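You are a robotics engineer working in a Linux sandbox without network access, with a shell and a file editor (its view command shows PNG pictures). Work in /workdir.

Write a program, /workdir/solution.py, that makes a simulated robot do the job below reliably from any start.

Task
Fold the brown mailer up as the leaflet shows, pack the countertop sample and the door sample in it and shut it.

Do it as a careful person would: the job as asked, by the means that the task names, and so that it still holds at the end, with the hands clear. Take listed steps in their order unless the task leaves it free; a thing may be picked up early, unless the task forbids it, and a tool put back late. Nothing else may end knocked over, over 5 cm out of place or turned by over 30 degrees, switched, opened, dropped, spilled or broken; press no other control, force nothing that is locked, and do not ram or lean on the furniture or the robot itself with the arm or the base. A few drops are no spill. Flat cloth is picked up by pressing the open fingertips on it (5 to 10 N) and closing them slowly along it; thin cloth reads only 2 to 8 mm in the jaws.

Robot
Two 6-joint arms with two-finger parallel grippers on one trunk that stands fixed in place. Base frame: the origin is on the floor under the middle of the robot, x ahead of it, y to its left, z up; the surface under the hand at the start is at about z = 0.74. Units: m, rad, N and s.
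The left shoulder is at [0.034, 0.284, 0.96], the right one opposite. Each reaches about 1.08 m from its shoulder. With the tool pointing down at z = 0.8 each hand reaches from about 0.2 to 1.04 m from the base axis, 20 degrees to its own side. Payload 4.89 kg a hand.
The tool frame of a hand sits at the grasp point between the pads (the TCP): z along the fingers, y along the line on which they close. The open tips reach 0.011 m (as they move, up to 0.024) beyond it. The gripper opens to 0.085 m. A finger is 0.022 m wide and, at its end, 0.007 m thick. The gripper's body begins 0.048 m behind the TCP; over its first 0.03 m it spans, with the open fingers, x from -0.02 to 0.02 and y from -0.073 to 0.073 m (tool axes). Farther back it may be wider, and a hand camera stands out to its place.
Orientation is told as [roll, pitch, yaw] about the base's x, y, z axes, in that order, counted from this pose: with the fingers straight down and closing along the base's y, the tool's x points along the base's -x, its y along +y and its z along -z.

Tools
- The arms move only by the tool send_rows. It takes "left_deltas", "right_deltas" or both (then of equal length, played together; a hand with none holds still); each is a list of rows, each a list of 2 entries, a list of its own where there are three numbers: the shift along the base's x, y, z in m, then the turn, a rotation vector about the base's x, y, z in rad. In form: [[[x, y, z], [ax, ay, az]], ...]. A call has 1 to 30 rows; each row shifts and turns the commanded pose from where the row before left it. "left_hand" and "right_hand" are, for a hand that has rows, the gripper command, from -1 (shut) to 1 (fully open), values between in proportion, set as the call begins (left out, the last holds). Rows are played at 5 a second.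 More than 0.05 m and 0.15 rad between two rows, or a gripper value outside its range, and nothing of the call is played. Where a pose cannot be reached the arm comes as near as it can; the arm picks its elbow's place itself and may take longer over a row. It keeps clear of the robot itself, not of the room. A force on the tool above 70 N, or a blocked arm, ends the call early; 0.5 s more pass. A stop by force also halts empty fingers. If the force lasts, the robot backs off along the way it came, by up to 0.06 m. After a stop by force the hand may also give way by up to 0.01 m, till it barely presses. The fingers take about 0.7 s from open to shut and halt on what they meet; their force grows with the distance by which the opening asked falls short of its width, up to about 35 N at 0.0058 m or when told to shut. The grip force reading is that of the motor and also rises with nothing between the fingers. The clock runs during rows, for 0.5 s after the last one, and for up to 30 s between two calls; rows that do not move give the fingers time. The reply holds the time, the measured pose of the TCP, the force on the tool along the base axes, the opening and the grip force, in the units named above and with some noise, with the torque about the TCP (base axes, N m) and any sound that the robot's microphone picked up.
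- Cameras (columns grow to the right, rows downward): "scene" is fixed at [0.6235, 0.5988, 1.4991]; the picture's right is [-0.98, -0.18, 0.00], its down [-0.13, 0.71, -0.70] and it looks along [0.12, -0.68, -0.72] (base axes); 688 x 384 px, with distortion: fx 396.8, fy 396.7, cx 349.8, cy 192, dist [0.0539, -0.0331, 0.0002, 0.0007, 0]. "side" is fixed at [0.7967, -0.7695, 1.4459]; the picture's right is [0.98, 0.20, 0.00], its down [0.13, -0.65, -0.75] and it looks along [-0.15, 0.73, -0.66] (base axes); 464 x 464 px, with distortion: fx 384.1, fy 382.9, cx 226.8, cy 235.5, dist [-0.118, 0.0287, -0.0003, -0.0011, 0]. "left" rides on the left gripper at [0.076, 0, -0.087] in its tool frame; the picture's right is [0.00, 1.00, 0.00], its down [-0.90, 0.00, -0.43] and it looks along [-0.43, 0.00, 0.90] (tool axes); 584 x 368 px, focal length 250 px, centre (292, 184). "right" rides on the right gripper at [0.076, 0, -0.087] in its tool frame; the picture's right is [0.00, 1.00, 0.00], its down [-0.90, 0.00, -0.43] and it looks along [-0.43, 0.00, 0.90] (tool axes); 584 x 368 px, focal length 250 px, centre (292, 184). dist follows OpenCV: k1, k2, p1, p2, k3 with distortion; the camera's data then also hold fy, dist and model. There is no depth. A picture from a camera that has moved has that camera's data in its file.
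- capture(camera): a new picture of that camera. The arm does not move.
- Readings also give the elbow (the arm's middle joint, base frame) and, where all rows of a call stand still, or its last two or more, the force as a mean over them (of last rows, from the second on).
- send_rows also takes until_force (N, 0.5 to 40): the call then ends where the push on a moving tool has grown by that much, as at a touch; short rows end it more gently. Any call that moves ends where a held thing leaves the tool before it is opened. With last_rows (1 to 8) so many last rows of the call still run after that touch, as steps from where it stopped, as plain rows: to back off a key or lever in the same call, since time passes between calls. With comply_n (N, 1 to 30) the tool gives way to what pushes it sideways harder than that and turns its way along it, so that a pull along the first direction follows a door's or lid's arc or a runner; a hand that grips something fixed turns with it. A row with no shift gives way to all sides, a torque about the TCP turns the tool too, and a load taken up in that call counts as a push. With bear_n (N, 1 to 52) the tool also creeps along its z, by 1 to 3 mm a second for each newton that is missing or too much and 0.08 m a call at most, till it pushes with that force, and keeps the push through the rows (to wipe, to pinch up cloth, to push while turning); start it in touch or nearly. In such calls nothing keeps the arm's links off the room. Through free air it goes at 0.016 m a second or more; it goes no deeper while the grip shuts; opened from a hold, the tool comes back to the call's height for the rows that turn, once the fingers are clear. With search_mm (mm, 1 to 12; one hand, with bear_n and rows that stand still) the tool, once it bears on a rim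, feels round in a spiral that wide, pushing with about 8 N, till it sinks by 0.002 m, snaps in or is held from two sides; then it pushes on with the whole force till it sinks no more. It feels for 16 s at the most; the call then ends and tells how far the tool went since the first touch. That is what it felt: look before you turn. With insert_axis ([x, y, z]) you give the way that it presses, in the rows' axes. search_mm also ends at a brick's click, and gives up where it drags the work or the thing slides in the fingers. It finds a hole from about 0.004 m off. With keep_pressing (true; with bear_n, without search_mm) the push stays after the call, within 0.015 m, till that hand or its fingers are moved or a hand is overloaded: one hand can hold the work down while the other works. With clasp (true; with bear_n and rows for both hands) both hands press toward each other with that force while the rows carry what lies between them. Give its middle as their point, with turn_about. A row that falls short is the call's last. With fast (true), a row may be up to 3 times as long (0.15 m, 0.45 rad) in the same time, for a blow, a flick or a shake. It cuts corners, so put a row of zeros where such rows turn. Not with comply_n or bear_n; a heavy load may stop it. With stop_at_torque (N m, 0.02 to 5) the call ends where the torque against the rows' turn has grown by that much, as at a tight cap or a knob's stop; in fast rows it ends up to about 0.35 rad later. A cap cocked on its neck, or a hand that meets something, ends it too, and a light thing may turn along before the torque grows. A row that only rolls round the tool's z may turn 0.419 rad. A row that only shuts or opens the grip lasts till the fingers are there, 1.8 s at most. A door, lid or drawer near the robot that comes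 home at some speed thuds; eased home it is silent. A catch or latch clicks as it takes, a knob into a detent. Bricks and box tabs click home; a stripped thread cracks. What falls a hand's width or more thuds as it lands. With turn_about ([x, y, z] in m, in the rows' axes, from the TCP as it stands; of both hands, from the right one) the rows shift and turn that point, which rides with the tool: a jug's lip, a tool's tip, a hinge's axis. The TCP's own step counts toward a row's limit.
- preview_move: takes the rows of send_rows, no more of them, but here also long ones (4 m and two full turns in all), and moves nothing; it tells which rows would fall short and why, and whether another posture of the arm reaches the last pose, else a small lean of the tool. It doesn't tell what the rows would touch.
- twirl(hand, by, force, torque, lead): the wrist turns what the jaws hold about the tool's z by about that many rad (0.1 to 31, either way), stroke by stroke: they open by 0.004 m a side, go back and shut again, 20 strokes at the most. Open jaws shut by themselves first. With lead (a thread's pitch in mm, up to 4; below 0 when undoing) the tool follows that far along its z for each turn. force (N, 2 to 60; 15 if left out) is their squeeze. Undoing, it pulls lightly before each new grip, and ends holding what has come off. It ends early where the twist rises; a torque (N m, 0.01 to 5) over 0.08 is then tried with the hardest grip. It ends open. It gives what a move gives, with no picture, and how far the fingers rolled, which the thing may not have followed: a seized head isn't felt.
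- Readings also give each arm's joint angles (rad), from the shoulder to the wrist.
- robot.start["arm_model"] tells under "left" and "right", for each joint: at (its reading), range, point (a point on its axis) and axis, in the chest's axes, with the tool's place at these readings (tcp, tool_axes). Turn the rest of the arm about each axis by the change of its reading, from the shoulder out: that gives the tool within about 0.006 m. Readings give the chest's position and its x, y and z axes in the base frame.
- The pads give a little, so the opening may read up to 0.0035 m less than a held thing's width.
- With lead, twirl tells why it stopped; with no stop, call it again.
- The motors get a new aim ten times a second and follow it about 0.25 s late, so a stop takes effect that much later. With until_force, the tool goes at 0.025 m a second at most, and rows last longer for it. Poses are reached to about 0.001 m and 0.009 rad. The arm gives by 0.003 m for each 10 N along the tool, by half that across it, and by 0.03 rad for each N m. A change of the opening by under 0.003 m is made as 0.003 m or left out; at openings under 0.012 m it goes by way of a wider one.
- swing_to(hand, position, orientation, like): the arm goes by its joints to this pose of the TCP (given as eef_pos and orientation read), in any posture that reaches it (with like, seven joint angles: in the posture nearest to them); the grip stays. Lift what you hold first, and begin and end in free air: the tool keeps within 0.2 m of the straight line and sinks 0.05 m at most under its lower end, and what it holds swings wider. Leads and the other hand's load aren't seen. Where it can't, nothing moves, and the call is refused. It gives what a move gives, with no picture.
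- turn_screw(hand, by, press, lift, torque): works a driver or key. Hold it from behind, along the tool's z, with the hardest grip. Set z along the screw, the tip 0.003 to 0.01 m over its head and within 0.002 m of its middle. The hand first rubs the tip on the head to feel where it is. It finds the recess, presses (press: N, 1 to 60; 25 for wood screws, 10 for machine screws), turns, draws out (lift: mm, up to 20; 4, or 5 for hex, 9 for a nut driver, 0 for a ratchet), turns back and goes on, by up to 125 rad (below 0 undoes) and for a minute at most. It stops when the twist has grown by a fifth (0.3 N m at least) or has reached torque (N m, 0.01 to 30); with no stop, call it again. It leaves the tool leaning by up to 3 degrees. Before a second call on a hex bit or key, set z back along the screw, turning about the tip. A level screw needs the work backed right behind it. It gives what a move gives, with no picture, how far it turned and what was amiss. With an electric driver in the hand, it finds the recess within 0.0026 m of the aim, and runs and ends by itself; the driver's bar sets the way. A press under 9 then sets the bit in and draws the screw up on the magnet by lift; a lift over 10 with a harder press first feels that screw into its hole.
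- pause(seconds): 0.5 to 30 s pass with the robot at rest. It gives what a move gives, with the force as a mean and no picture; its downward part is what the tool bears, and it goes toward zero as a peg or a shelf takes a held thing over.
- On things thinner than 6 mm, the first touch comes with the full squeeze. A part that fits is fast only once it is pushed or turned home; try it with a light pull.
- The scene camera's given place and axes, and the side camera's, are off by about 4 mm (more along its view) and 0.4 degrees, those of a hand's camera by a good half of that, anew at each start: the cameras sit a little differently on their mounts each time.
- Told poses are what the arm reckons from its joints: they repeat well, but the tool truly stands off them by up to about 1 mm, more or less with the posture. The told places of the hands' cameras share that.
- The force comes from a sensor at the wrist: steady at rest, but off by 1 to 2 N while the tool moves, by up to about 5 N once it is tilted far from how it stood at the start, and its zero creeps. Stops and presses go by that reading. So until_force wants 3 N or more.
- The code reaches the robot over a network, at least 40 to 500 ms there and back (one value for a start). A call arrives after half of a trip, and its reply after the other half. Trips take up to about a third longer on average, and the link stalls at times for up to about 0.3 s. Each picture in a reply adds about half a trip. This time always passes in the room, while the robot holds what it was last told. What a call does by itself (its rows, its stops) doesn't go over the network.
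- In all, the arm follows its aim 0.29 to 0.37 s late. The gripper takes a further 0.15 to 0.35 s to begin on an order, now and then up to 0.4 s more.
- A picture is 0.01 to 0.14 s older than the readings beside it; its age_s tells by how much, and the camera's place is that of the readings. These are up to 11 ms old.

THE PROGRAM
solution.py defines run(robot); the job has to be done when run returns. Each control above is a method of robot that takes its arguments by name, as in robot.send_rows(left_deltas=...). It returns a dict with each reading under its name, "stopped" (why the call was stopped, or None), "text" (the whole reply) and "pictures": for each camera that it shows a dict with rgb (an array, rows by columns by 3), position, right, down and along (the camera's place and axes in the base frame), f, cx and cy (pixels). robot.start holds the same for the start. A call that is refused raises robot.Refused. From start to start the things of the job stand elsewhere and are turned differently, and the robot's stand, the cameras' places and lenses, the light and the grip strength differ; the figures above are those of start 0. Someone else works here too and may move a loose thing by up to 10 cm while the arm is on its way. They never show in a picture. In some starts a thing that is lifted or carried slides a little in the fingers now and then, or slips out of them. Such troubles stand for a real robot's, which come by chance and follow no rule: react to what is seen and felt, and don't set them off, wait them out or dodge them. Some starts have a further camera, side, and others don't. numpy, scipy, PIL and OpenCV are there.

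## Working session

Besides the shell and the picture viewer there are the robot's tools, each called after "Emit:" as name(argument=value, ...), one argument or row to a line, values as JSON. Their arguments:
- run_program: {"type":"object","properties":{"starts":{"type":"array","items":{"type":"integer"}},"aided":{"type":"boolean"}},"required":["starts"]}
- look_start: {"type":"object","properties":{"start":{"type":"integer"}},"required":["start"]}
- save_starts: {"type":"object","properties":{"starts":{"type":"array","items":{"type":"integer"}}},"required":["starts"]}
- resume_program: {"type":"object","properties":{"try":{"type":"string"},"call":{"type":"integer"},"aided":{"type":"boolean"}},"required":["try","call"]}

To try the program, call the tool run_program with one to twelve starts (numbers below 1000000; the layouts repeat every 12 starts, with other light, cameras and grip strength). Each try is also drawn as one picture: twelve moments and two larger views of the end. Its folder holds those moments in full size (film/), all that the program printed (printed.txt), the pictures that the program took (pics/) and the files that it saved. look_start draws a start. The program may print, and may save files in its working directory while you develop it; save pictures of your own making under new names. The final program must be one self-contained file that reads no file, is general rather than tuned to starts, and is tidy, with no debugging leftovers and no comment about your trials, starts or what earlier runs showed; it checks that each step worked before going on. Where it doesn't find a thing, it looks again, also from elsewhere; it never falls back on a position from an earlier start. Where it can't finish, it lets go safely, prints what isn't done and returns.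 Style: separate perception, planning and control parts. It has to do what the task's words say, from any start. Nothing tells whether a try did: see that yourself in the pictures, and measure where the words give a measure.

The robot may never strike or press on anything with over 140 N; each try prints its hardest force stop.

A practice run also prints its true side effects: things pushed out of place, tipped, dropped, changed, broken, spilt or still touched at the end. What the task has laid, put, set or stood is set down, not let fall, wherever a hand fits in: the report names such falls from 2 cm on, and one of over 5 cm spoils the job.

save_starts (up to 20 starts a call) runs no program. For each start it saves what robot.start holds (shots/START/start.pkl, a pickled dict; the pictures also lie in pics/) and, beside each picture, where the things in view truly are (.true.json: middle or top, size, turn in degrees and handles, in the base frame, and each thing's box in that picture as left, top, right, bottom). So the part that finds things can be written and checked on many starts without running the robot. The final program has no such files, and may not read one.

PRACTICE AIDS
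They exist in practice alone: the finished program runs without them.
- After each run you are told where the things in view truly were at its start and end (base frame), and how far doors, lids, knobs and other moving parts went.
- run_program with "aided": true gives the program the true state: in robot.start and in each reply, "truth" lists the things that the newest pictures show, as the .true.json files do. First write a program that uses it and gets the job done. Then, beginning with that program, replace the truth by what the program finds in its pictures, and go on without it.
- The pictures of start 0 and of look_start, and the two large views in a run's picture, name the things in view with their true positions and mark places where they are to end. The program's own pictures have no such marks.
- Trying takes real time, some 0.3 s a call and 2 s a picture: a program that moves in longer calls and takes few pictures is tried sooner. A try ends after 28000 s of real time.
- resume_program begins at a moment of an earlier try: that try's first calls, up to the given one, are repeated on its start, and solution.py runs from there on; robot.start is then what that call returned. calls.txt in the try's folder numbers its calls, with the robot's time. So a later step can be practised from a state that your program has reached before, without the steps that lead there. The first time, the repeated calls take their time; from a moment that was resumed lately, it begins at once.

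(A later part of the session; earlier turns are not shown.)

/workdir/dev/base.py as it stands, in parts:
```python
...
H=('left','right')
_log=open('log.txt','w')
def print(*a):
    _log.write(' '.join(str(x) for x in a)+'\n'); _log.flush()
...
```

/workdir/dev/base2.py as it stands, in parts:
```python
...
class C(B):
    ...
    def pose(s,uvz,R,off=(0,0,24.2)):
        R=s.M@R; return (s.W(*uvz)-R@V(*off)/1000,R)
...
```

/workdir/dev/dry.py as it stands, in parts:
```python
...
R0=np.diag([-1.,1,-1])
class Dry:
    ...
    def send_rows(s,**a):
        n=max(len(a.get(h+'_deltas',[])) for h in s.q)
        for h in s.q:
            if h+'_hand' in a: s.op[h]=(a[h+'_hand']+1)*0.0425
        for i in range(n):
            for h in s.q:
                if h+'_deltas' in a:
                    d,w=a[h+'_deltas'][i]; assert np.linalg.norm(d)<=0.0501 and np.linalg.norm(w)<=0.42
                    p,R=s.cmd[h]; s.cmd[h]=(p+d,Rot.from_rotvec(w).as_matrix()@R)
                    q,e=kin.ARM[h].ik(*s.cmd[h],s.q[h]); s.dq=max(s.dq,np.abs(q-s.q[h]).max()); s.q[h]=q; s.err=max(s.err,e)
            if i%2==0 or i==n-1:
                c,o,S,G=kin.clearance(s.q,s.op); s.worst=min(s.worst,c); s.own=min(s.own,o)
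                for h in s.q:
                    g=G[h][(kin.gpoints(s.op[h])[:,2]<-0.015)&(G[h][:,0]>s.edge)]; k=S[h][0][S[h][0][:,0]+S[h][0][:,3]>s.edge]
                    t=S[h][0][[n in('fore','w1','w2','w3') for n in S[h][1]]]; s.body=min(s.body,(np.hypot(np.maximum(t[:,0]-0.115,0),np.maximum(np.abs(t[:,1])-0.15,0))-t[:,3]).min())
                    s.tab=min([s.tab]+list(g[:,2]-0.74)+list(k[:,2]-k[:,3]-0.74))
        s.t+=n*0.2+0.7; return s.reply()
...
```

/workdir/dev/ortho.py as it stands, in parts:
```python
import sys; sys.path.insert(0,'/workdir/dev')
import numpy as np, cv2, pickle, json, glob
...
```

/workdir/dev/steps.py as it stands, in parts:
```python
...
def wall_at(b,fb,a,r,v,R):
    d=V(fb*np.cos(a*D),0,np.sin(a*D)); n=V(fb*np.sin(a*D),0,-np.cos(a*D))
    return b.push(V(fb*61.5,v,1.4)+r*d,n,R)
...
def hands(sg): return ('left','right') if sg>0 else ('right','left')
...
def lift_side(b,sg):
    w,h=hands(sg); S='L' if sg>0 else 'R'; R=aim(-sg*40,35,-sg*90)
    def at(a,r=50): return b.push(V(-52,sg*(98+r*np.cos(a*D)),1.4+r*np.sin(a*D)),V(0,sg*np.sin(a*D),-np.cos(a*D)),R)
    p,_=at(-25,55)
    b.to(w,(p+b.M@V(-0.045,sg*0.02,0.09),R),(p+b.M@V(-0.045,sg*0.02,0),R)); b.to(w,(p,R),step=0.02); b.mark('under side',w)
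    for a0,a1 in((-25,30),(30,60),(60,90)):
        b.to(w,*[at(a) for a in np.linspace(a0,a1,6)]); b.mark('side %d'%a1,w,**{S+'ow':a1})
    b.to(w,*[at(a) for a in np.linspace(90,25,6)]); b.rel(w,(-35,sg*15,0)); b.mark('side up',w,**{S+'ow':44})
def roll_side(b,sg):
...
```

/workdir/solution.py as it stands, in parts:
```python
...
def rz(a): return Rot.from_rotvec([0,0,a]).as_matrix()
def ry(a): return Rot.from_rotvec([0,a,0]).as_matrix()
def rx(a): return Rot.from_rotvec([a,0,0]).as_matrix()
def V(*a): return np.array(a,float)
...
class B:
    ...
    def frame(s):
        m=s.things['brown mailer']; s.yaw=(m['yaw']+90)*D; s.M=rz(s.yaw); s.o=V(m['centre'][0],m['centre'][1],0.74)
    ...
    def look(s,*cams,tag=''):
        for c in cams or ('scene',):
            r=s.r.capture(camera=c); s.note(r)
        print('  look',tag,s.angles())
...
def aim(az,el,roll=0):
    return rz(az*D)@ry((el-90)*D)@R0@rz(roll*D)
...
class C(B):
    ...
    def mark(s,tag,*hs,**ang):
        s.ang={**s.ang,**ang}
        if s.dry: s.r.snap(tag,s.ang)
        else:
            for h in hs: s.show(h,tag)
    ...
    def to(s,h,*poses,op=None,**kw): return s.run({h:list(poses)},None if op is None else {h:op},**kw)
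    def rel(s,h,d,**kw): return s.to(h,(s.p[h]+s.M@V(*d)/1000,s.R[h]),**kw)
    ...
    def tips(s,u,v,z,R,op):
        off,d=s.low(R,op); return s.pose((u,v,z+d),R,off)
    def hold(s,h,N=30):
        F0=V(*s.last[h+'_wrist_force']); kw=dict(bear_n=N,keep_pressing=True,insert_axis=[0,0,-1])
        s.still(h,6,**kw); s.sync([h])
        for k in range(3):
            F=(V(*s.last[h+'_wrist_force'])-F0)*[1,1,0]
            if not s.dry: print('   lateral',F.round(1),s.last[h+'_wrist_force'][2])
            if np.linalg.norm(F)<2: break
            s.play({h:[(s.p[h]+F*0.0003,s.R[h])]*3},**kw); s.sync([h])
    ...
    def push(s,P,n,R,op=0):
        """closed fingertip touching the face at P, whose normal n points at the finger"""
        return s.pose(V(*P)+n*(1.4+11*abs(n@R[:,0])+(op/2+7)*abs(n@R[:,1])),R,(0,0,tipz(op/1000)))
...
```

Emit:
run_program(
  starts=[5],
  aided=true,
)

```text
start 5: the program ran to its end; ended at 162 s after 81 calls; force stops 0; side effects: none; picture: runs/021_start5/film.png
truly, at the start (base frame, m): brown mailer middle [0.743, 0.166, 0.741], turned -92.0 degrees; countertop sample middle [0.886, -0.089, 0.749], turned 101.0 degrees; brown mailer inside top [0.747, 0.166, 0.743], turned -92.0 degrees; door sample middle [0.8, -0.234, 0.749], turned -53.0 degrees; brown mailer left front ear middle [0.656, 0.292, 0.741], turned to -0.0 degrees (shut 90.0, open 0.0); brown mailer front wall middle [0.65, 0.17, 0.741], turned to 0.0 degrees (shut 90.0, open 0.0); brown mailer left outer wall middle [0.748, 0.297, 0.741], turned to 0.0 degrees (shut 90.0, open 0.0); brown mailer left wall top middle [0.75, 0.333, 0.741], turned to 0.0 degrees (shut 90.0, open 0.0); filter bowl middle [0.74, -0.5, 0.846], turned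 -90.0 degrees; brown mailer left inner wall middle [0.751, 0.368, 0.741], turned to 0.0 degrees (shut 90.0, open 0.0); brown mailer right front ear middle [0.646, 0.047, 0.741], turned to -0.0 degrees (shut 90.0, open 0.0); brown mailer right inner wall middle [0.735, -0.036, 0.741], turned to 0.0 degrees (shut 90.0, open 0.0); white insert cup middle [0.645, 0.51, 0.773], turned -92.0 degrees; brown mailer left back ear middle [0.841, 0.285, 0.741], turned to 0.0 degrees (shut 90.0, open 0.0); brown mailer right outer wall middle [0.738, 0.035, 0.741], turned to 0.0 degrees (shut 90.0, open 0.0); brown mailer back wall middle [0.837, 0.162, 0.741], turned to -0.0 degrees (shut 90.0, open 0.0)
truly, at the end (base frame, m): brown mailer middle [0.592, 0.109, 0.741], turned -89.0 degrees; countertop sample middle [0.886, -0.089, 0.749], turned 101.0 degrees; brown mailer inside top [0.596, 0.109, 0.743], turned -89.0 degrees; door sample middle [0.8, -0.234, 0.749], turned -53.0 degrees; brown mailer right lid wing middle [0.678, 0.0, 0.865], turned to 0.2 degrees (shut 90.0, open 0.0); brown mailer front wall middle [0.528, 0.108, 0.774], turned to 84.4 degrees (shut 90.0, open 0.0); brown mailer left front ear middle [0.519, 0.23, 0.772], turned to -14.1 degrees (shut 90.0, open 0.0); brown mailer right back ear middle [0.668, -0.011, 0.771], turned to -14.3 degrees (shut 90.0, open 0.0); brown mailer right inner wall middle [0.596, -0.093, 0.742], turned to 0.2 degrees (shut 90.0, open 0.0); brown mailer right wall top middle [0.595, -0.057, 0.742], turned to -0.2 degrees (shut 90.0, open 0.0); brown mailer right outer wall middle [0.595, -0.022, 0.742], turned to 0.0 degrees (shut 90.0, open 0.0); brown mailer right front ear middle [0.523, -0.013, 0.772], turned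 to -14.1 degrees (shut 90.0, open 0.0); brown mailer left outer wall middle [0.59, 0.24, 0.741], turned to -0.0 degrees (shut 90.0, open 0.0); brown mailer lid middle [0.676, 0.111, 0.865], turned to 0.5 degrees (shut 90.0, open 0.0); brown mailer left wall top middle [0.589, 0.276, 0.742], turned to 0.0 degrees (shut 90.0, open 0.0); brown mailer tuck flap middle [0.69, 0.111, 0.952], turned to 1.1 degrees (shut 90.0, open 0.0)
truly, parts that move: brown mailer left front ear turns from 90 (shut) to 0 (open) degrees: -0 at the start, -32.9 to 0.4 on the way, -14.1 at the end; brown mailer front wall turns from 90 (shut) to 0 (open) degrees: 0 at the start, -1.7 to 150.6 on the way, 84.4 at the end; brown mailer left outer wall turns from 90 (shut) to 0 (open) degrees: 0 at the start, 0 to 0.2 on the way, -0 at the end; brown mailer left wall top turns from 90 (shut) to 0 (open) degrees: 0 at the start, 0 to 0 on the way, 0 at the end; brown mailer left inner wall turns from 90 (shut) to 0 (open) degrees: 0 at the start, -0.1 to 0 on the way, -0 at the end; brown mailer right front ear turns from 90 (shut) to 0 (open) degrees: -0 at the start, -32.9 to 0.3 on the way, -14.1 at the end; brown mailer right inner wall turns from 90 (shut) to 0 (open) degrees: 0 at the start, 0 to 0.6 on the way, 0.2 at the end; brown mailer left back ear turns from 90 (shut) to 0 (open) degrees: 0 at the start, -32.1 to 0.4 on the way, -14.3 at the end
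```

```bash
cd /workdir && ./lg | cut -c1-220; tail -1 runs/021*/calls.txt
```

```text
/workdir/runs/021_start5
  look   | [0.743, 0.166, 0.741] -92.0 t0
  look   | [0.743, 0.166, 0.741] -92.0 t0
   lateral [-4.9 -3.6  0. ] 15.8
   lateral [1.8 1.8 0. ] 14.0
   lateral [-1.5 -2.4  0. ] 15.0
STOP stopped in row 4 (right hand): the held thing left the tool; the comma
  look   | [0.686, 0.142, 0.741] -90.0 t0
   lateral [-4.  -3.4  0. ] 15.5
   lateral [2. 0. 0.] 14.7
   lateral [-0.8  0.2  0. ] 15.0
STOP stopped in row 4 (right hand): the held thing left the tool; the comma
  look   | [0.628, 0.118, 0.741] -87.0 t0
   lateral [-4.6 -3.   0. ] 14.5
   lateral [0.7 1.  0. ] 14.8
STOP stopped in row 4 (right hand): the held thing left the tool; the comma
  look   | [0.595, 0.108, 0.741] -86.0 t0
   lateral [-3.6 -2.9  0. ] 15.3
   lateral [-1.1 -0.2  0. ] 14.3
  look   | [0.598, 0.11, 0.741] -87.0 t0
seesaw t=62.4 r tcp=[-113.9  -10.8  -10.6] F=[ 0.8 -0.4  0.5] T=[-0.05  0.09  0.03] op=0.0851 Bw=-1 Fw=-2 | [0.595, 0.11, 0.749] -87.0 t18
under t=64.0 l tcp=[263.9  74.9  51. ] F=[-1.9 -3.6  0.1] T=[0.18 0.01 0.24] op=0.0000 Bw=-1 Fw=-2 | [0.595, 0.11, 0.749] -87.0 t17
let go t=66.8 r tcp=[-114.3  -10.6   30.4] F=[ 0.7 -0.6 -0.7] T=[0.02 0.02 0.03] op=0.0851 Bw=-1 Fw=-2 | [0.595, 0.11, 0.748] -87.0 t14
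   lateral [-1.6 -4.9  0. ] 30.8
   lateral [ 1.1 -1.2  0. ] 30.4
hold t=74.3 r tcp=[ -9.9 -11.1  17.8] F=[ 2.6 -1.7 30.4] T=[-0.15  0.17  0.08] op=0.0857 Bw=12 Fw=-2 lid=9 tuckflap=1 | [0.595, 0.109, 0.741] -87.0 t0
back1 t=78.9 l tcp=[-47.2  74.9 188.7] F=[-0.1 -3.6  1.2] T=[0.27 0.01 0.18] op=0.0000 Bw=117 Fw=-2 lid=10 tuckflap=2 | [0.595, 0.109, 0.741] -87.0 t0
back done t=84.8 l tcp=[217.6 204.9 186.5] F=[-1.6 -4.1  1.1] T=[0.33 0.   0.19] op=0.0000 Bw=52 Fw=-2 lid=1 | [0.595, 0.11, 0.741] -87.0 t0
   lateral [-7.8 -5.6  0. ] 29.0
   lateral [-0.1 -0.9  0. ] 29.2
hold2 t=97.5 r tcp=[ 15.4 -34.4  13.5] F=[-0.5 -0.7 29.2] T=[-0.16  0.13  0.04] op=0.0857 Bw=52 Fw=-2 lid=1 | [0.595, 0.109, 0.741] -87.0 t0
below t=99.8 l tcp=[-140.9   55.7   -2. ] F=[-0.3 -1.8 -0.6] T=[ 0.15 -0.06  0.08] op=0.0000 Bw=52 Fw=-2 lid=1 | [0.595, 0.109, 0.741] -87.0 t0
front1 t=102.0 l tcp=[-82.1  55.3  69.2] F=[-2.9 -2.9 -3.4] T=[0.21 0.14 0.09] op=0.0000 Bw=51 Fw=86 Row=0 lid=1 | [0.599, 0.11, 0.741] -89.0 t0
front done t=105.0 l tcp=[-141.5   65.4   83.9] F=[ 0.2 -1.4 -1.4] T=[ 0.08 -0.04  0.04] op=0.0000 Bw=51 Fw=42 Row=0 lid=1 | [0.599, 0.11, 0.741] -89.0 t0
STOP stopped in row 4 (right hand): the held thing left the tool; the comma
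   lateral [-7.2 -1.7  0. ] 29.6
   lateral [-1.6  0.   0. ] 28.0
hold3 t=118.9 r tcp=[  19.6 -197.9   17.5] F=[-2.   0.8 28. ] T=[-0.28  0.63 -0.04] op=0.0756 Bw=51 Fw=42 | [0.596, 0.109, 0.742] -89.0 t0
behind t=124.2 l tcp=[121.2  71.6  36.8] F=[-1.3 -2.9  1.6] T=[ 0.4  -0.12 -0.14] op=0.0000 Bw=58 Llidwg=2 Riw=0 Rwt=-0 lid=1 | [0.596, 0.109, 0.742] -89.0 t0
Bw 130 t=127.6 l tcp=[33.8 62.7 65.4] F=[ 1.4 -1.2  4.5] T=[ 0.27 -0.02 -0.02] op=0.0000 Bw=127 Llidwg=1 Riw=1 Rwt=-1 lid=0 | [0.586, 0.109, 0.742] -86.0 t0
Bw creased 30 t=130.2 l tcp=[24.5 63.2 52.5] F=[ 4.  -4.1 26. ] T=[0.27 0.26 0.  ] op=0.0000 Bw=144 LBe=-13 Llidwg=1 RBe=-13 Riw=1 Rwt=-1 lid=0 | [0.586, 0.109, 0.741] -86.0 t0
Bw creased 34 t=132.8 l tcp=[21.3 62.7 47.8] F=[ 5.5 -3.4 33.5] T=[0.28 0.32 0.  ] op=0.0000 Bw=150 LBe=-32 Llidwg=1 RBe=-32 Riw=1 Rwt=-1 lid=0 | [0.585, 0.109, 0.741] -86.0 t0
Bw back t=137.8 l tcp=[106.2  70.6  53.3] F=[-1.7 -2.6  2.3] T=[ 0.42 -0.2  -0.04] op=0.0000 Bw=83 LBe=-14 Llidwg=1 RBe=-14 Riw=1 Rwt=-1 lid=0 | [0.585, 0.109, 0.742] -86.0 t0
before t=144.4 l tcp=[-130.    36.9   38.4] F=[ 0.3 -2.  -1. ] T=[ 0.09 -0.05  0.12] op=0.0000 Bw=83 Fw=42 RBe=-14 Riw=1 Rwt=-1 | [0.586, 0.109, 0.742] -86.0 t0
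Fw 130 t=146.6 l tcp=[-36.9  35.   61.8] F=[-3.4 -1.6 -0.7] T=[0.18 0.14 0.02] op=0.0000 Bw=82 Fw=131 LBe=-14 RBe=-14 RFe=-1 Riw=1 Row=1 lid=0 | [0.595, 0.11, 0.744] -89.0 t1
Fw creased 30 t=149.2 l tcp=[-25.7  34.7  49. ] F=[-9.4 -2.3 18.2] T=[ 0.1  -0.24  0.02] op=0.0000 Bw=82 Fw=144 LBe=-14 LFe=-14 RBe=-14 RFe=-14 Riw=0 Rwt=-0 lid=0 | [0.596, 0.11, 0.741] -89.0 t0
Fw creased 34 t=151.8 l tcp=[-22.6  34.6  45. ] F=[-13.6  -2.2  27.6] T=[0.22 0.2  0.06] op=0.0000 Bw=82 Fw=151 LBe=-14 LFe=-33 RBe=-14 RFe=-33 Riw=0 Rwt=-0 lid=0 | [0.596, 0.11, 0.741] -89.0 t0
Fw back t=155.2 l tcp=[-105.6   37.    61.5] F=[ 0.8 -1.9 -0.7] T=[0.13 0.02 0.08] op=0.0000 Bw=82 Fw=85 LFe=-14 RBe=-14 RFe=-14 Riw=0 Rwt=-0 lid=0 | [0.596, 0.11, 0.742] -89.0 t0
STOP stopped in row 4 (right hand): the held thing left the tool; the comma
  look  Fw=84 LFe=-14 RBe=-14 RFe=-14 lid=0 tuckflap=1 | [0.592, 0.109, 0.741] -89.0 t0
81 161.7 s capture
```

```bash
cd /workdir
cat >> dev/steps.py <<'EOF'
def inside_hold(b,sg):
    w,h=hands(sg); b.frame()
    RH=ry(-5*D)@rx(sg*15*D)@rz(sg*90*D)@R0
    b.to(h,b.tips(-14,-sg*70,130,RH,0),op=0); b.to(h,b.tips(-7,-sg*55,60,RH,0),b.tips(-2,-sg*40,4,RH,0),step=0.02); b.hold(h); b.mark('inside',h)
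def ear(b,sg,fb,top=175,al=84):
    w,h=hands(sg); nm='%s%se'%('L' if sg>0 else 'R','B' if fb>0 else 'F')
    up=V(fb*np.cos(al*D),0,np.sin(al*D)); m=V(-fb*np.sin(al*D),0,np.cos(al*D)); o=V(0,sg,0)
    def at(a,s=40,hh=24):
        d=np.cos(a*D)*o+np.sin(a*D)*m; n=np.sin(a*D)*o-np.cos(a*D)*m
        az=-sg*(90+fb*np.interp(a,[0,60,130],[15,0,-15]))
        return b.push(V(fb*61.5,sg*94,1.4)+hh*up+s*d,n,aim(az,45,-sg*90))
    p,R=at(-45,42)
    b.to(w,(p+b.M@V(0,sg*0.03,0.06),R),(p,R),op=0); b.mark(nm+' start',w)
    for a0,a1 in((-45,45),(45,100),(100,150),(150,top)):
        b.to(w,*[at(a) for a in np.linspace(a0,a1,6)]); b.mark(nm+' %d'%a1,w,**{nm:a1,'Bw' if fb>0 else 'Fw':al})
    b.to(w,*[at(a) for a in np.linspace(top,75,6)]); b.rel(w,(0,sg*45,25)); b.mark(nm+' done',w,**{nm:85})
EOF
cat > dev/e10.py <<'EOF'
EDGE=0.566
def run(robot):
    b=C(robot); b.look('scene'); b.frame(); b.ang=dict(Bw=82,Fw=84,LBe=-14,RBe=-14,LFe=-14,RFe=-14)
    b.run({'left':[b.tips(-30,230,150,aim(-90,60,-90),0)],'right':[b.tips(-40,-180,150,rz(90*D)@R0,0)]},{'right':0})
    inside_hold(b,1); b.look('scene'); b.frame()
    ear(b,1,1); ear(b,1,-1); b.look('scene'); lift_side(b,1); b.look('scene'); roll_side(b,1); b.look('scene','side')
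EOF
./mk e10; python3 dev/dry.py solution.py 0.592 0.109 1 0.566 | cut -c1-110 | grep -E "inside|side|roll|down"
```

```text
inside                 arms  218 grip-grip      own   94 body  170 table   40 ikerr 0.000 dq 0.10 q5 1.08 1.38
under side             arms  176 grip-grip      own  116 body  189 table   40 ikerr 0.000 dq 0.37 q5 0.78 1.38
side 30                arms  171 grip-grip      own  116 body  189 table   40 ikerr 0.000 dq 0.04 q5 0.79 1.38
side 60                arms  162 grip-grip      own  116 body  189 table   40 ikerr 0.000 dq 0.02 q5 0.81 1.38
side 90                arms  138 grip-grip      own  116 body  189 table   40 ikerr 0.000 dq 0.02 q5 0.86 1.38
side up                arms  138 grip-grip      own  116 body  189 table   40 ikerr 0.000 dq 0.13 q5 0.73 1.38
roll start             arms  194 grip-grip      own  116 body  189 table   26 ikerr 0.000 dq 0.40 q5 0.74 1.38
roll 0                 arms  117 grip-grip      own  116 body  189 table   26 ikerr 0.000 dq 0.07 q5 0.42 1.38
roll 45                arms   88 grip-grip      own  116 body  189 table   40 ikerr 0.000 dq 0.18 q5 0.71 1.38
roll 90                arms   62 grip-grip      own  116 body  189 table   40 ikerr 0.000 dq 0.07 q5 1.22 1.38
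roll 130               arms   49 grip-grip      own  116 body  189 table   40 ikerr 0.000 dq 0.08 q5 1.37 1.38
down                   arms   27 grip-grip      own  103 body  189 table   40 ikerr 0.000 dq 0.10 q5 1.57 1.38
rolled                 arms   44 grip-grip      own  103 body  189 table   40 ikerr 0.000 dq 0.11 q5 1.57 1.38
```

Emit:
resume_program(
  try="021_start5",
  call=81,
  aided=true,
)

```text
start 5: the program ran to its end; ended at 209 s after 25 calls; force stops 0; side effects: sample box is still touched; picture: runs/022_start5/film.png
truly, at the start (base frame, m): brown mailer middle [0.743, 0.166, 0.741], turned -92.0 degrees; countertop sample middle [0.886, -0.089, 0.749], turned 101.0 degrees; brown mailer inside top [0.747, 0.166, 0.743], turned -92.0 degrees; door sample middle [0.8, -0.234, 0.749], turned -53.0 degrees; brown mailer left front ear middle [0.656, 0.292, 0.741], turned to -0.0 degrees (shut 90.0, open 0.0); brown mailer front wall middle [0.65, 0.17, 0.741], turned to 0.0 degrees (shut 90.0, open 0.0); brown mailer left outer wall middle [0.748, 0.297, 0.741], turned to 0.0 degrees (shut 90.0, open 0.0); brown mailer left wall top middle [0.75, 0.333, 0.741], turned to 0.0 degrees (shut 90.0, open 0.0); filter bowl middle [0.74, -0.5, 0.846], turned -90.0 degrees; brown mailer left inner wall middle [0.751, 0.368, 0.741], turned to 0.0 degrees (shut 90.0, open 0.0); brown mailer right front ear middle [0.646, 0.047, 0.741], turned to -0.0 degrees (shut 90.0, open 0.0); brown mailer right inner wall middle [0.735, -0.036, 0.741], turned to 0.0 degrees (shut 90.0, open 0.0); white insert cup middle [0.645, 0.51, 0.773], turned -92.0 degrees; brown mailer left back ear middle [0.841, 0.285, 0.741], turned to 0.0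 degrees (shut 90.0, open 0.0); brown mailer right outer wall middle [0.738, 0.035, 0.741], turned to 0.0 degrees (shut 90.0, open 0.0); brown mailer back wall middle [0.837, 0.162, 0.741], turned to -0.0 degrees (shut 90.0, open 0.0)
truly, at the end (base frame, m): brown mailer middle [0.592, 0.11, 0.741], turned -89.0 degrees; countertop sample middle [0.886, -0.089, 0.749], turned 101.0 degrees; brown mailer inside top [0.596, 0.11, 0.743], turned -89.0 degrees; door sample middle [0.8, -0.234, 0.749], turned -53.0 degrees; brown mailer front wall middle [0.521, 0.108, 0.772], turned to 71.5 degrees (shut 90.0, open 0.0); brown mailer right outer wall middle [0.595, -0.021, 0.741], turned to 0.1 degrees (shut 90.0, open 0.0); brown mailer back wall middle [0.665, 0.111, 0.772], turned to 70.7 degrees (shut 90.0, open 0.0); brown mailer right front ear middle [0.517, -0.013, 0.769], turned to -14.1 degrees (shut 90.0, open 0.0); brown mailer left front ear middle [0.545, 0.205, 0.78], turned to 88.0 degrees (shut 90.0, open 0.0); brown mailer right back ear middle [0.673, -0.011, 0.769], turned to -14.2 degrees (shut 90.0, open 0.0); brown mailer right wall top middle [0.595, -0.057, 0.742], turned to -0.2 degrees (shut 90.0, open 0.0); brown mailer left wall top middle [0.589, 0.276, 0.742], turned to 0.0 degrees (shut 90.0, open 0.0); brown mailer left inner wall middle [0.589, 0.312, 0.742], turned to -0.0 degrees (shut 90.0, open 0.0); brown mailer left outer wall middle [0.59, 0.241, 0.741], turned to 0.0 degrees (shut 90.0, open 0.0); brown mailer lid middle [0.695, 0.111, 0.86], turned to 0.4 degrees (shut 90.0, open 0.0); brown mailer left back ear middle [0.636, 0.207, 0.78], turned to 86.7 degrees (shut 90.0, open 0.0)
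truly, parts that move: brown mailer left front ear turns from 90 (shut) to 0 (open) degrees: -0 at the start, -32.9 to 166.1 on the way, 88 at the end; brown mailer front wall turns from 90 (shut) to 0 (open) degrees: 0 at the start, -1.7 to 150.6 on the way, 71.5 at the end; brown mailer left outer wall turns from 90 (shut) to 0 (open) degrees: 0 at the start, 0 to 0.2 on the way, 0 at the end; brown mailer left wall top turns from 90 (shut) to 0 (open) degrees: 0 at the start, 0 to 0 on the way, 0 at the end; brown mailer left inner wall turns from 90 (shut) to 0 (open) degrees: 0 at the start, -0.1 to 0 on the way, -0 at the end; brown mailer right front ear turns from 90 (shut) to 0 (open) degrees: -0 at the start, -32.9 to 0.3 on the way, -14.1 at the end; brown mailer right inner wall turns from 90 (shut) to 0 (open) degrees: 0 at the start, 0 to 0.6 on the way, 0.2 at the end; brown mailer left back ear turns from 90 (shut) to 0 (open) degrees: 0 at the start, -32.1 to 164.3 on the way, 86.7 at the end
```

```bash
cd /workdir && ./lg | cut -c1-220; tail -1 runs/022*/calls.txt
```

```text
/workdir/runs/022_start5
  look  Fw=84 LFe=-14 RBe=-14 RFe=-14 lid=0 tuckflap=1 | [0.592, 0.109, 0.741] -89.0 t0
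   lateral [-7.5 -3.5  0. ] 30.0
   lateral [-2.5  0.7  0. ] 28.7
   lateral [1.  1.9 0. ] 28.2
inside t=175.7 r tcp=[ -4.5 -45.9  28.5] F=[ 0.2 -1.  30.3] T=[-0.21 -0.08 -0.01] op=0.0000 Bw=80 Fw=84 LFe=-14 Llidwg=1 RBe=-14 RFe=-14 lid=0 | [0.592, 0.109, 0.741] -89.0 t0
  look  Bw=80 Fw=84 LFe=-14 Llidwg=1 RBe=-14 RFe=-14 lid=0 | [0.592, 0.109, 0.741] -89.0 t0
LBe start t=178.4 l tcp=[106.5 130.8  38.8] F=[-0.5 -2.5  1.6] T=[ 0.46 -0.02  0.01] op=0.0000 Bw=80 Fw=84 LBe=-14 Llidwg=1 RBe=-14 RFe=-14 lid=0 | [0.592, 0.109, 0.741] -89.0 t0
LBe 45 t=180.6 l tcp=[ 45.4 147.8  44.8] F=[-0.2 -2.6  0.1] T=[ 0.41 -0.08  0.11] op=0.0000 Bw=86 Fw=84 LBe=44 LFe=-14 Llidwg=1 RBe=-14 RFe=-14 | [0.592, 0.109, 0.741] -89.0 t0
LBe 100 t=182.8 l tcp=[ 20.7 110.7  47.1] F=[-0.5 -1.2  1.2] T=[ 0.32 -0.01  0.1 ] op=0.0000 Bw=86 Fw=84 LBe=99 LFe=-14 Llidwg=1 RBe=-14 RFe=-14 | [0.592, 0.109, 0.741] -89.0 t0
LBe 150 t=185.1 l tcp=[28.2 81.7 46.3] F=[-1.1 -2.2  0.4] T=[ 0.31 -0.01  0.14] op=0.0000 Bw=78 Fw=84 LBe=144 LFe=-14 Llidwg=1 RBe=-14 RFe=-14 | [0.592, 0.109, 0.741] -89.0 t0
LBe 175 t=187.3 l tcp=[42.7 71.5 44.7] F=[-1.3 -3.1  0.6] T=[0.36 0.02 0.1 ] op=0.0000 Bw=71 Fw=84 LBe=164 LFe=-14 Llidwg=1 RBe=-14 RFe=-14 | [0.592, 0.109, 0.741] -89.0 t0
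LBe done t=190.8 l tcp=[ 27.1 175.4  71.6] F=[-1.  -2.9  0.4] T=[ 0.35 -0.05  0.09] op=0.0000 Bw=71 Fw=84 LBe=87 LFe=-14 Llidwg=1 RBe=-14 RFe=-14 | [0.592, 0.11, 0.741] -89.0 t0
LFe start t=193.1 l tcp=[-107.7  130.5   39.1] F=[-0.4 -3.1  0.7] T=[0.38 0.04 0.09] op=0.0000 Bw=71 Fw=84 LBe=87 LFe=-14 RBe=-14 RFe=-14 | [0.592, 0.11, 0.741] -89.0 t0
LFe 45 t=195.6 l tcp=[-46.6 147.7  45.3] F=[-2.3 -2.2  0.1] T=[0.35 0.01 0.09] op=0.0000 Bw=71 Fw=88 LBe=87 LFe=42 RBe=-14 RFe=-14 | [0.592, 0.11, 0.741] -89.0 t0
LFe 100 t=197.8 l tcp=[-22.2 109.9  47.6] F=[-1.1 -1.1  0.4] T=[ 0.39 -0.01 -0.01] op=0.0000 Bw=71 Fw=88 LBe=87 LFe=101 Llidwg=1 RBe=-14 RFe=-14 | [0.592, 0.11, 0.741] -89.0 t0
LFe 150 t=200.0 l tcp=[-29.4  81.6  46.4] F=[-0.4 -1.6  1.4] T=[ 0.41 -0.05  0.01] op=0.0000 Bw=71 Fw=79 LBe=87 LFe=146 RBe=-14 RFe=-14 | [0.592, 0.11, 0.741] -89.0 t0
LFe 175 t=202.2 l tcp=[-43.7  71.8  44.8] F=[-0.2 -2.9  0.9] T=[ 0.47 -0.07  0.02] op=0.0000 Bw=71 Fw=72 LBe=87 LFe=166 RBe=-14 RFe=-14 | [0.592, 0.11, 0.741] -89.0 t0
LFe done t=205.8 l tcp=[-27.4 174.6  71.7] F=[-1.3 -3.2  0.7] T=[ 0.41 -0.07  0.11] op=0.0000 Bw=71 Fw=72 LBe=87 LFe=88 RBe=-14 RFe=-14 | [0.592, 0.11, 0.741] -89.0 t0
  look  Bw=71 Fw=72 LBe=87 LFe=88 RBe=-14 RFe=-14 | [0.592, 0.11, 0.741] -89.0 t0
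REACH ["left hand out of reach, approached as far as the arm can: row 8 (row 8: the arm would meet the robot's body; short by 0.045 m and 0.0 rad)"]
106 208.8 s send_rows
```

```bash
cd /workdir
cat > dev/e12.py <<'EOF'
EDGE=0.566
def prev(b,h,*poses):
    rows=[]; p0,R0_=b.p[h],b.R[h]
    for p,R in poses:
        rows.append([(p-p0).tolist(),Rot.from_matrix(R@R0_.T).as_rotvec().tolist()]); p0,R0_=p,R
    t=b.r.preview_move(**{h+'_deltas':rows})['text']; return t[:330].replace('\n',' | ')
def run(robot):
    b=C(robot); b.look('scene'); b.frame(); print(b.last['left_joint angles'],b.last['left_elbow'],b.last['left_eef_pos'])
    for az,el,ro in((-40,35,-90),(-40,45,-90),(-60,35,-90),(-60,45,-90),(-20,35,-90),(-40,35,0),(-75,35,-90)):
        R=aim(az,el,ro); p,R=b.pose((-97,168,-25),R)
        print(az,el,ro,prev(b,'left',(p+V(0,0,0.09),R),(p,R)))
EOF
./mk e12
```

```text
(no output)
```

Emit:
resume_program(
  try="022_start5",
  call=105,
  aided=true,
)

```text
start 5: the program ran to its end; ended at 209 s after 8 calls; force stops 0; side effects: sample box is still touched; picture: runs/023_start5/film.png
truly, at the start (base frame, m): brown mailer middle [0.743, 0.166, 0.741], turned -92.0 degrees; countertop sample middle [0.886, -0.089, 0.749], turned 101.0 degrees; brown mailer inside top [0.747, 0.166, 0.743], turned -92.0 degrees; door sample middle [0.8, -0.234, 0.749], turned -53.0 degrees; brown mailer left front ear middle [0.656, 0.292, 0.741], turned to -0.0 degrees (shut 90.0, open 0.0); brown mailer front wall middle [0.65, 0.17, 0.741], turned to 0.0 degrees (shut 90.0, open 0.0); brown mailer left outer wall middle [0.748, 0.297, 0.741], turned to 0.0 degrees (shut 90.0, open 0.0); brown mailer left wall top middle [0.75, 0.333,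 0.741], turned to 0.0 degrees (shut 90.0, open 0.0); filter bowl middle [0.74, -0.5, 0.846], turned -90.0 degrees; brown mailer left inner wall middle [0.751, 0.368, 0.741], turned to 0.0 degrees (shut 90.0, open 0.0); brown mailer right front ear middle [0.646, 0.047, 0.741], turned to -0.0 degrees (shut 90.0, open 0.0); brown mailer right inner wall middle [0.735, -0.036, 0.741], turned to 0.0 degrees (shut 90.0, open 0.0); white insert cup middle [0.645, 0.51, 0.773], turned -92.0 degrees; brown mailer left back ear middle [0.841, 0.285, 0.741], turned to 0.0 degrees (shut 90.0, open 0.0); brown mailer right outer wall middle [0.738, 0.035, 0.741], turned to 0.0 degrees (shut 90.0, open 0.0); brown mailer back wall middle [0.837, 0.162, 0.741], turned to -0.0 degrees (shut 90.0, open 0.0)
truly, at the end (base frame, m): brown mailer middle [0.592, 0.11, 0.741], turned -89.0 degrees; countertop sample middle [0.886, -0.089, 0.749], turned 101.0 degrees; brown mailer inside top [0.596, 0.11, 0.743], turned -89.0 degrees; door sample middle [0.8, -0.234, 0.749], turned -53.0 degrees; brown mailer left wall top middle [0.589, 0.276, 0.742], turned to 0.0 degrees (shut 90.0, open 0.0); brown mailer left inner wall middle [0.589, 0.312, 0.742], turned to -0.0 degrees (shut 90.0, open 0.0); brown mailer front wall middle [0.521, 0.108, 0.772], turned to 71.5 degrees (shut 90.0, open 0.0); brown mailer left front ear middle [0.545, 0.205, 0.78], turned to 88.0 degrees (shut 90.0, open 0.0); brown mailer left outer wall middle [0.59, 0.241, 0.741], turned to 0.0 degrees (shut 90.0, open 0.0); brown mailer right outer wall middle [0.595, -0.021, 0.741], turned to 0.1 degrees (shut 90.0, open 0.0); brown mailer back wall middle [0.665, 0.111, 0.772], turned to 70.7 degrees (shut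 90.0, open 0.0); brown mailer right front ear middle [0.517, -0.013, 0.769], turned to -14.1 degrees (shut 90.0, open 0.0); brown mailer left back ear middle [0.636, 0.207, 0.78], turned to 86.7 degrees (shut 90.0, open 0.0); brown mailer right back ear middle [0.673, -0.011, 0.769], turned to -14.2 degrees (shut 90.0, open 0.0); brown mailer right wall top middle [0.595, -0.057, 0.742], turned to -0.2 degrees (shut 90.0, open 0.0); brown mailer lid middle [0.695, 0.111, 0.86], turned to 0.4 degrees (shut 90.0, open 0.0)
truly, parts that move: brown mailer left front ear turns from 90 (shut) to 0 (open) degrees: -0 at the start, -14.1 to 166.1 on the way, 88 at the end; brown mailer front wall turns from 90 (shut) to 0 (open) degrees: 0 at the start, 0 to 88.3 on the way, 71.5 at the end; brown mailer left outer wall turns from 90 (shut) to 0 (open) degrees: 0 at the start, 0 to 0 on the way, 0 at the end; brown mailer left wall top turns from 90 (shut) to 0 (open) degrees: 0 at the start, 0 to 0 on the way, 0 at the end; brown mailer left inner wall turns from 90 (shut) to 0 (open) degrees: 0 at the start, 0 to 0 on the way, -0 at the end; brown mailer right front ear turns from 90 (shut) to 0 (open) degrees: -0 at the start, -14.1 to -0 on the way, -14.1 at the end; brown mailer right inner wall turns from 90 (shut) to 0 (open) degrees: 0 at the start, 0 to 0.2 on the way, 0.2 at the end; brown mailer left back ear turns from 90 (shut) to 0 (open) degrees: 0 at the start, -14.3 to 164.3 on the way, 86.7 at the end
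```

```bash
cd /workdir && ./lg | cut -c1-400; ls runs/022_start5/film
```

```text
/workdir/runs/023_start5
  look  Bw=71 Fw=72 LBe=87 LFe=88 RBe=-14 RFe=-14 | [0.592, 0.11, 0.741] -89.0 t0
[-0.333, 0.443, 0.0, 2.115, 2.21, 0.852, -0.508] [0.2341, 0.473, 1.344] [0.5616, 0.2833, 0.8117]
-40 35 -90 left hand would fall short: row 2 (row 2: the arm would meet the robot's body; short by 0.083 m and 0.017 rad; no clear posture reaches the last pose from here; it does with the tool turned by [-0.122, 0.087, -0.209] rad about the base axes)
-40 45 -90 left hand would fall short: row 2 (row 2: the arm would meet the robot's body; short by 0.004 m and 0.0 rad; no clear posture reaches the last pose from here; it does with the tool turned by [-0.14, 0.122, -0.192] rad about the base axes)
-60 35 -90 every row is in reach
-60 45 -90 every row is in reach
-20 35 -90 left hand would fall short: row 1, 2 (row 1: the arm would meet the robot's body; short by 0.015 m and 0.209 rad; another posture of the arm reaches the last pose)
-40 35 0 left hand would fall short: row 2 (row 2: the arm would meet the robot's body; short by 0.082 m and 0.017 rad; no clear posture reaches the last pose from here; it does with the tool turned by [-0.122, 0.087, -0.209] rad about the base axes)
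-75 35 -90 every row is in reach
00_0s.png
01_17s.png
02_36s.png
03_48s.png
04_67s.png
05_85s.png
06_104s.png
07_124s.png
08_153s.png
09_162s.png
10_187s.png
11_209s.png
```

View /workdir/runs/022_start5/film.png

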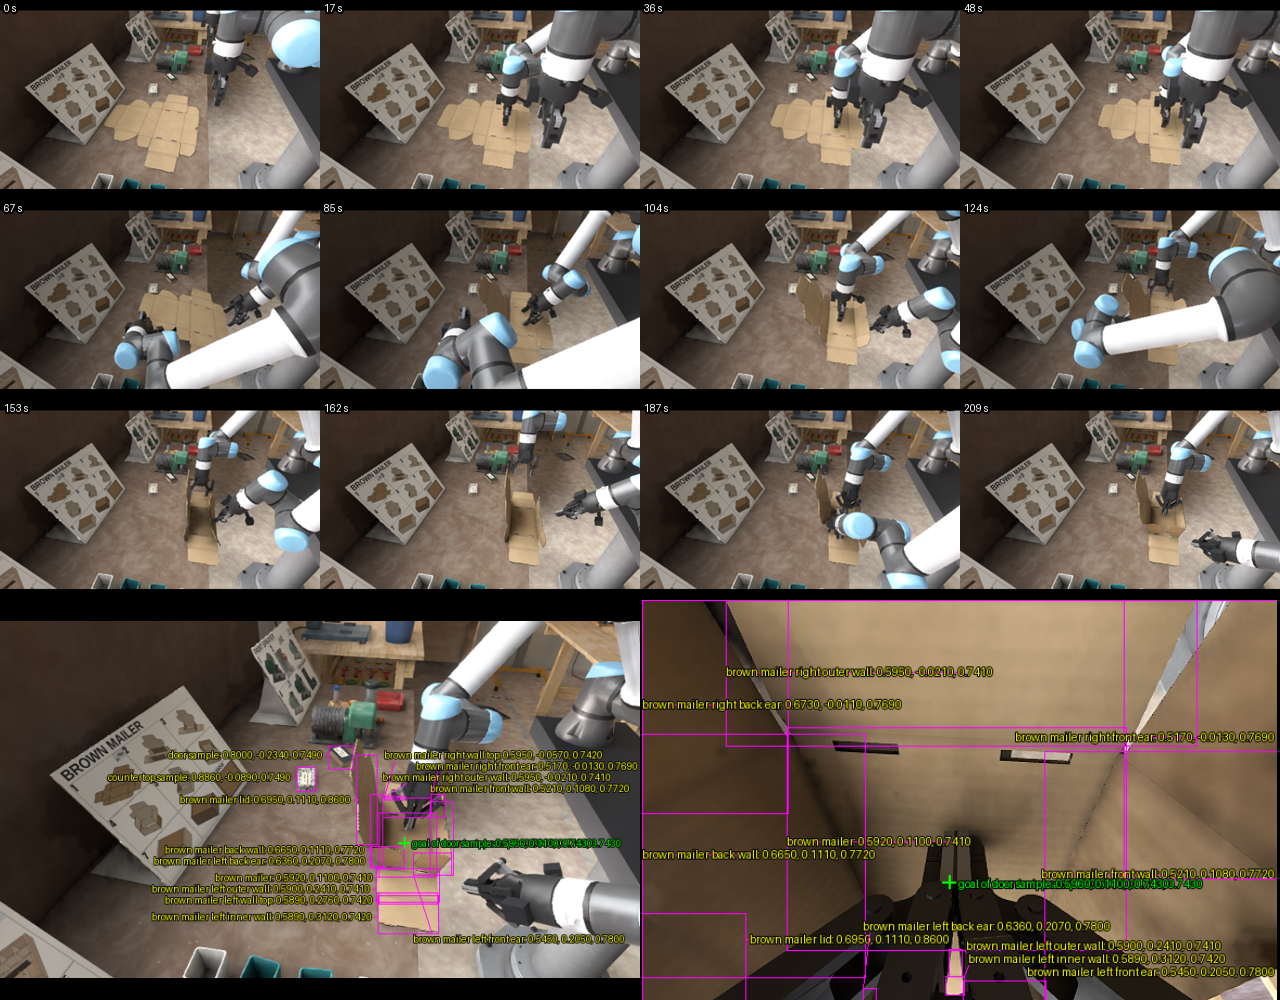

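```bash
cd /workdir && cat > /tmp/t1.py <<'EOF'
import sys; sys.path.insert(0,'/workdir/dev')
import numpy as np, kin
np.set_printoptions(precision=3,suppress=True)
exec(open('/workdir/dev/base.py').read().replace("_log=open('log.txt','w')","_log=sys.stdout")); exec(open('/workdir/dev/base2.py').read())
q=np.array([-0.333, 0.443, 2.115, 2.21, 0.852, -0.508]); M=rz(1*D); o=V(0.592,0.11,0.74)
for az,el,dz in((-40,35,83),(-40,45,4),(-60,35,0),(-20,35,90),(-52,33,0)):
    R=M@aim(az,el,-90); p=o+M@V(-97,168,-25+dz)/1000-R[:,2]*0.0242
    q1,e=kin.ARM['left'].ik(p,R,q); P=kin.ARM['left'].fk(q1)[2]
    print(az,el,e.round(4),q1,'\n   ',[tuple(x.round(3).tolist()) for x in P[2:]], (p-0.242*R[:,2]).round(3))
print(kin.ARM['left'].rng, kin.ARM['left'].pt, kin.ARM['left'].ax)
EOF
python3 /tmp/t1.py
```

```text
-40 35 0.0 [-0.5106  0.7857  2.7851  4.0572  0.7061  0.6074] 
    [(0.326, 0.561, 1.26), (0.183, 0.481, 0.904), (0.246, 0.37, 0.904), (0.386, 0.362, 0.893)] [0.323 0.414 0.951]
-40 45 0.0001 [-0.3977  0.9298  2.6814  4.0527  0.898   0.6488] 
    [(0.377, 0.546, 1.214), (0.213, 0.477, 0.865), (0.262, 0.36, 0.865), (0.401, 0.35, 0.837)] [0.346 0.395 0.907]
-60 35 0.0 [-0.5625  0.8428  2.6198  3.4318  0.6112 -0.0377] 
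    [(0.332, 0.583, 1.243), (0.227, 0.517, 0.871), (0.295, 0.41, 0.871), (0.422, 0.393, 0.81)] [0.38  0.463 0.868]
-20 35 0.0 [-0.2884  0.9368  2.7757  4.5726  1.0746  1.1819] 
    [(0.39, 0.511, 1.212), (0.187, 0.45, 0.882), (0.223, 0.329, 0.882), (0.363, 0.321, 0.9)] [0.286 0.347 0.958]
-52 33 0.0 [-0.5766  1.0251  2.656   3.8394  0.5842  0.1891] 
    [(0.368, 0.612, 1.181), (0.2, 0.502, 0.844), (0.269, 0.396, 0.844), (0.404, 0.385, 0.805)] [0.352 0.45  0.86 ]
[[-2.9671  2.9671]
 [-1.6581  1.9548]
 [ 0.0349  2.8623]
 [-1.1519  4.7648]
 [-2.9671  2.9671]
 [-3.0543  3.0543]] [[0.06   0.42   0.96  ]
 [0.034  0.2845 0.96  ]
 [0.0987 0.4055 1.383 ]
 [0.4514 0.3379 1.226 ]
 [0.4275 0.2131 1.226 ]
 [0.5257 0.1943 1.126 ]] [[ 0.      0.     -1.    ]
 [ 0.1882  0.9821  0.    ]
 [ 0.1882  0.9821  0.    ]
 [-0.1882 -0.9821  0.    ]
 [ 0.9821 -0.1882  0.    ]
 [ 0.      0.0005  1.    ]]
```

View /workdir/runs/022_start5/film/11_209s.png

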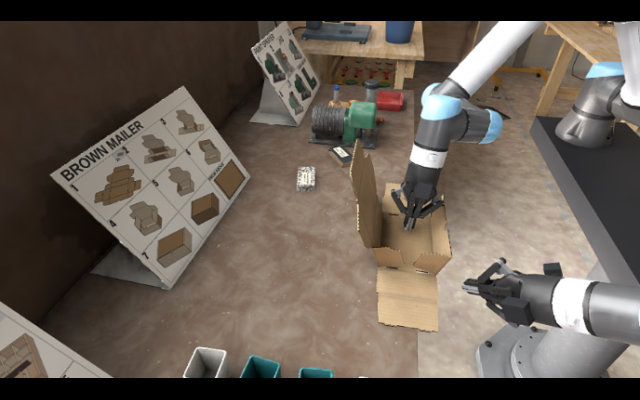

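```bash
cd /workdir
python3 - <<'EOF'
s=open('dev/dry.py').read()
s=s.replace("""s.body=min(s.body,(np.hypot(np.maximum(t[:,0]-0.115,0),np.maximum(np.abs(t[:,1])-0.15,0))-t[:,3]).min())""",
"""s.body=min(s.body,(np.hypot(np.maximum(t[:,0]-0.115,0),np.maximum(np.abs(t[:,1])-0.15,0))-t[:,3]).min(),(np.hypot(np.maximum(t[:,0]-0.12,0),np.maximum(t[:,2]-0.824,0))-0.102).min())""")
open('dev/dry.py','w').write(s)
EOF
cat >> dev/steps.py <<'EOF'
def nudge(b,sg,fb,a=90):
    w,h=hands(sg); R=aim(-sg*(90+fb*20),45,-sg*90); nm='Bw' if fb>0 else 'Fw'
    p,_=wall_at(b,fb,58,48,sg*80,R)
    b.to(w,(p+b.M@V(0,sg*0.085,0.02),R),(p,R),wall_at(b,fb,75,48,sg*80,R)); b.to(w,wall_at(b,fb,a,48,sg*80,R),step=0.006); b.mark('nudge '+nm,w,**{nm:88})
    b.to(w,wall_at(b,fb,70,48,sg*80,R),(p+b.M@V(0,sg*0.085,0.02),R)); b.mark('nudged',w)
def lift_side(b,sg):
    w,h=hands(sg); S='L' if sg>0 else 'R'; R=aim(-sg*75,22,-sg*90)
    def at(a,r=117,u=-52): return b.push(V(u,sg*(98+r*np.cos(a*D)),1.4+r*np.sin(a*D)),V(0,sg*np.sin(a*D),-np.cos(a*D)),R)
    p,_=at(-7)
    b.to(w,(p+b.M@V(-0.035,0,0.09),R),(p+b.M@V(-0.035,0,0),R)); b.to(w,(p,R),step=0.02); b.mark('under side',w)
    for a0,a1 in((0,30),(30,60),(60,88)):
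        b.to(w,*[at(a,u=np.interp(a,[10,60],[-52,-44])) for a in np.linspace(a0,a1,4)]); b.mark('side %d'%a1,w,**{S+'ow':a1})
    b.to(w,*[at(a,u=-44) for a in np.linspace(80,30,4)]); b.mark('side up',w,**{S+'ow':44})
EOF
cat > dev/e10.py <<'EOF'
EDGE=0.566
def run(robot):
    b=C(robot); b.look('scene'); b.frame(); b.ang=dict(Bw=72,Fw=72,LBe=88,RBe=-14,LFe=88,RFe=-14)
    if b.dry: b.run({'left':[b.tips(-30,230,150,aim(-90,60,-90),0)],'right':[b.tips(-40,-180,150,rz(90*D)@R0,0)]},{'right':0,'left':0}); inside_hold(b,1)
    nudge(b,1,1); nudge(b,1,-1); lift_side(b,1); b.look('scene'); roll_side(b,1); b.look('scene','side')
EOF
./mk e10; python3 dev/dry.py solution.py 0.548 0.05 1 0.516 "nudge Bw" "under side" "roll 45" "roll 90"| cut -c1-110
```

```text
inside                 arms  241 grip-grip      own   94 body  176 table   40 ikerr 0.000 dq 0.10 q5 1.07 1.37
nudge Bw               arms  126 grip-grip      own  117 body  187 table   40 ikerr 0.000 dq 0.13 q5 0.85 1.37
nudged                 arms  133 grip-grip      own  117 body  187 table   40 ikerr 0.000 dq 0.09 q5 0.91 1.37
nudge Fw               arms  120 grip-grip      own  117 body   80 table   40 ikerr 0.000 dq 0.25 q5 0.83 1.37
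nudged                 arms  126 grip-grip      own  117 body   87 table   40 ikerr 0.000 dq 0.23 q5 0.79 1.37
under side             arms  213 grip-grip      own  117 body   39 table    4 ikerr 0.000 dq 0.34 q5 0.49 1.37
side 30                arms  228 grip-grip      own  117 body   69 table   25 ikerr 0.000 dq 0.07 q5 0.47 1.37
side 60                arms  179 grip-grip      own  117 body  100 table   40 ikerr 0.000 dq 0.09 q5 0.42 1.37
side 88                arms  123 grip-grip      own  117 body  122 table   40 ikerr 0.000 dq 0.17 q5 0.38 1.37
side up                arms  140 grip-grip      own  117 body  103 table   40 ikerr 0.000 dq 0.23 q5 0.47 1.37
roll start             arms  213 grip-grip      own  117 body  120 table   26 ikerr 0.000 dq 0.10 q5 0.70 1.37
roll 0                 arms  117 grip-grip      own  117 body  187 table   26 ikerr 0.000 dq 0.06 q5 0.36 1.37
roll 45                arms   88 grip-grip      own  117 body  187 table   40 ikerr 0.000 dq 0.19 q5 0.70 1.37
roll 90                arms   62 grip-grip      own  117 body  187 table   40 ikerr 0.000 dq 0.08 q5 1.22 1.37
roll 130               arms   49 grip-grip      own  117 body  187 table   40 ikerr 0.000 dq 0.08 q5 1.37 1.37
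down                   arms   27 grip-grip      own  104 body  187 table   40 ikerr 0.000 dq 0.10 q5 1.57 1.37
half                   arms   33 grip-grip      own  104 body  187 table   40 ikerr 0.000 dq 0.01 q5 1.57 1.37
squeeze                arms   44 grip-grip      own  104 body  187 table   40 ikerr 0.000 dq 0.00 q5 1.57 1.37
rolled                 arms   44 grip-grip      own  104 body  187 table   40 ikerr 0.000 dq 0.11 q5 1.57 1.37
```

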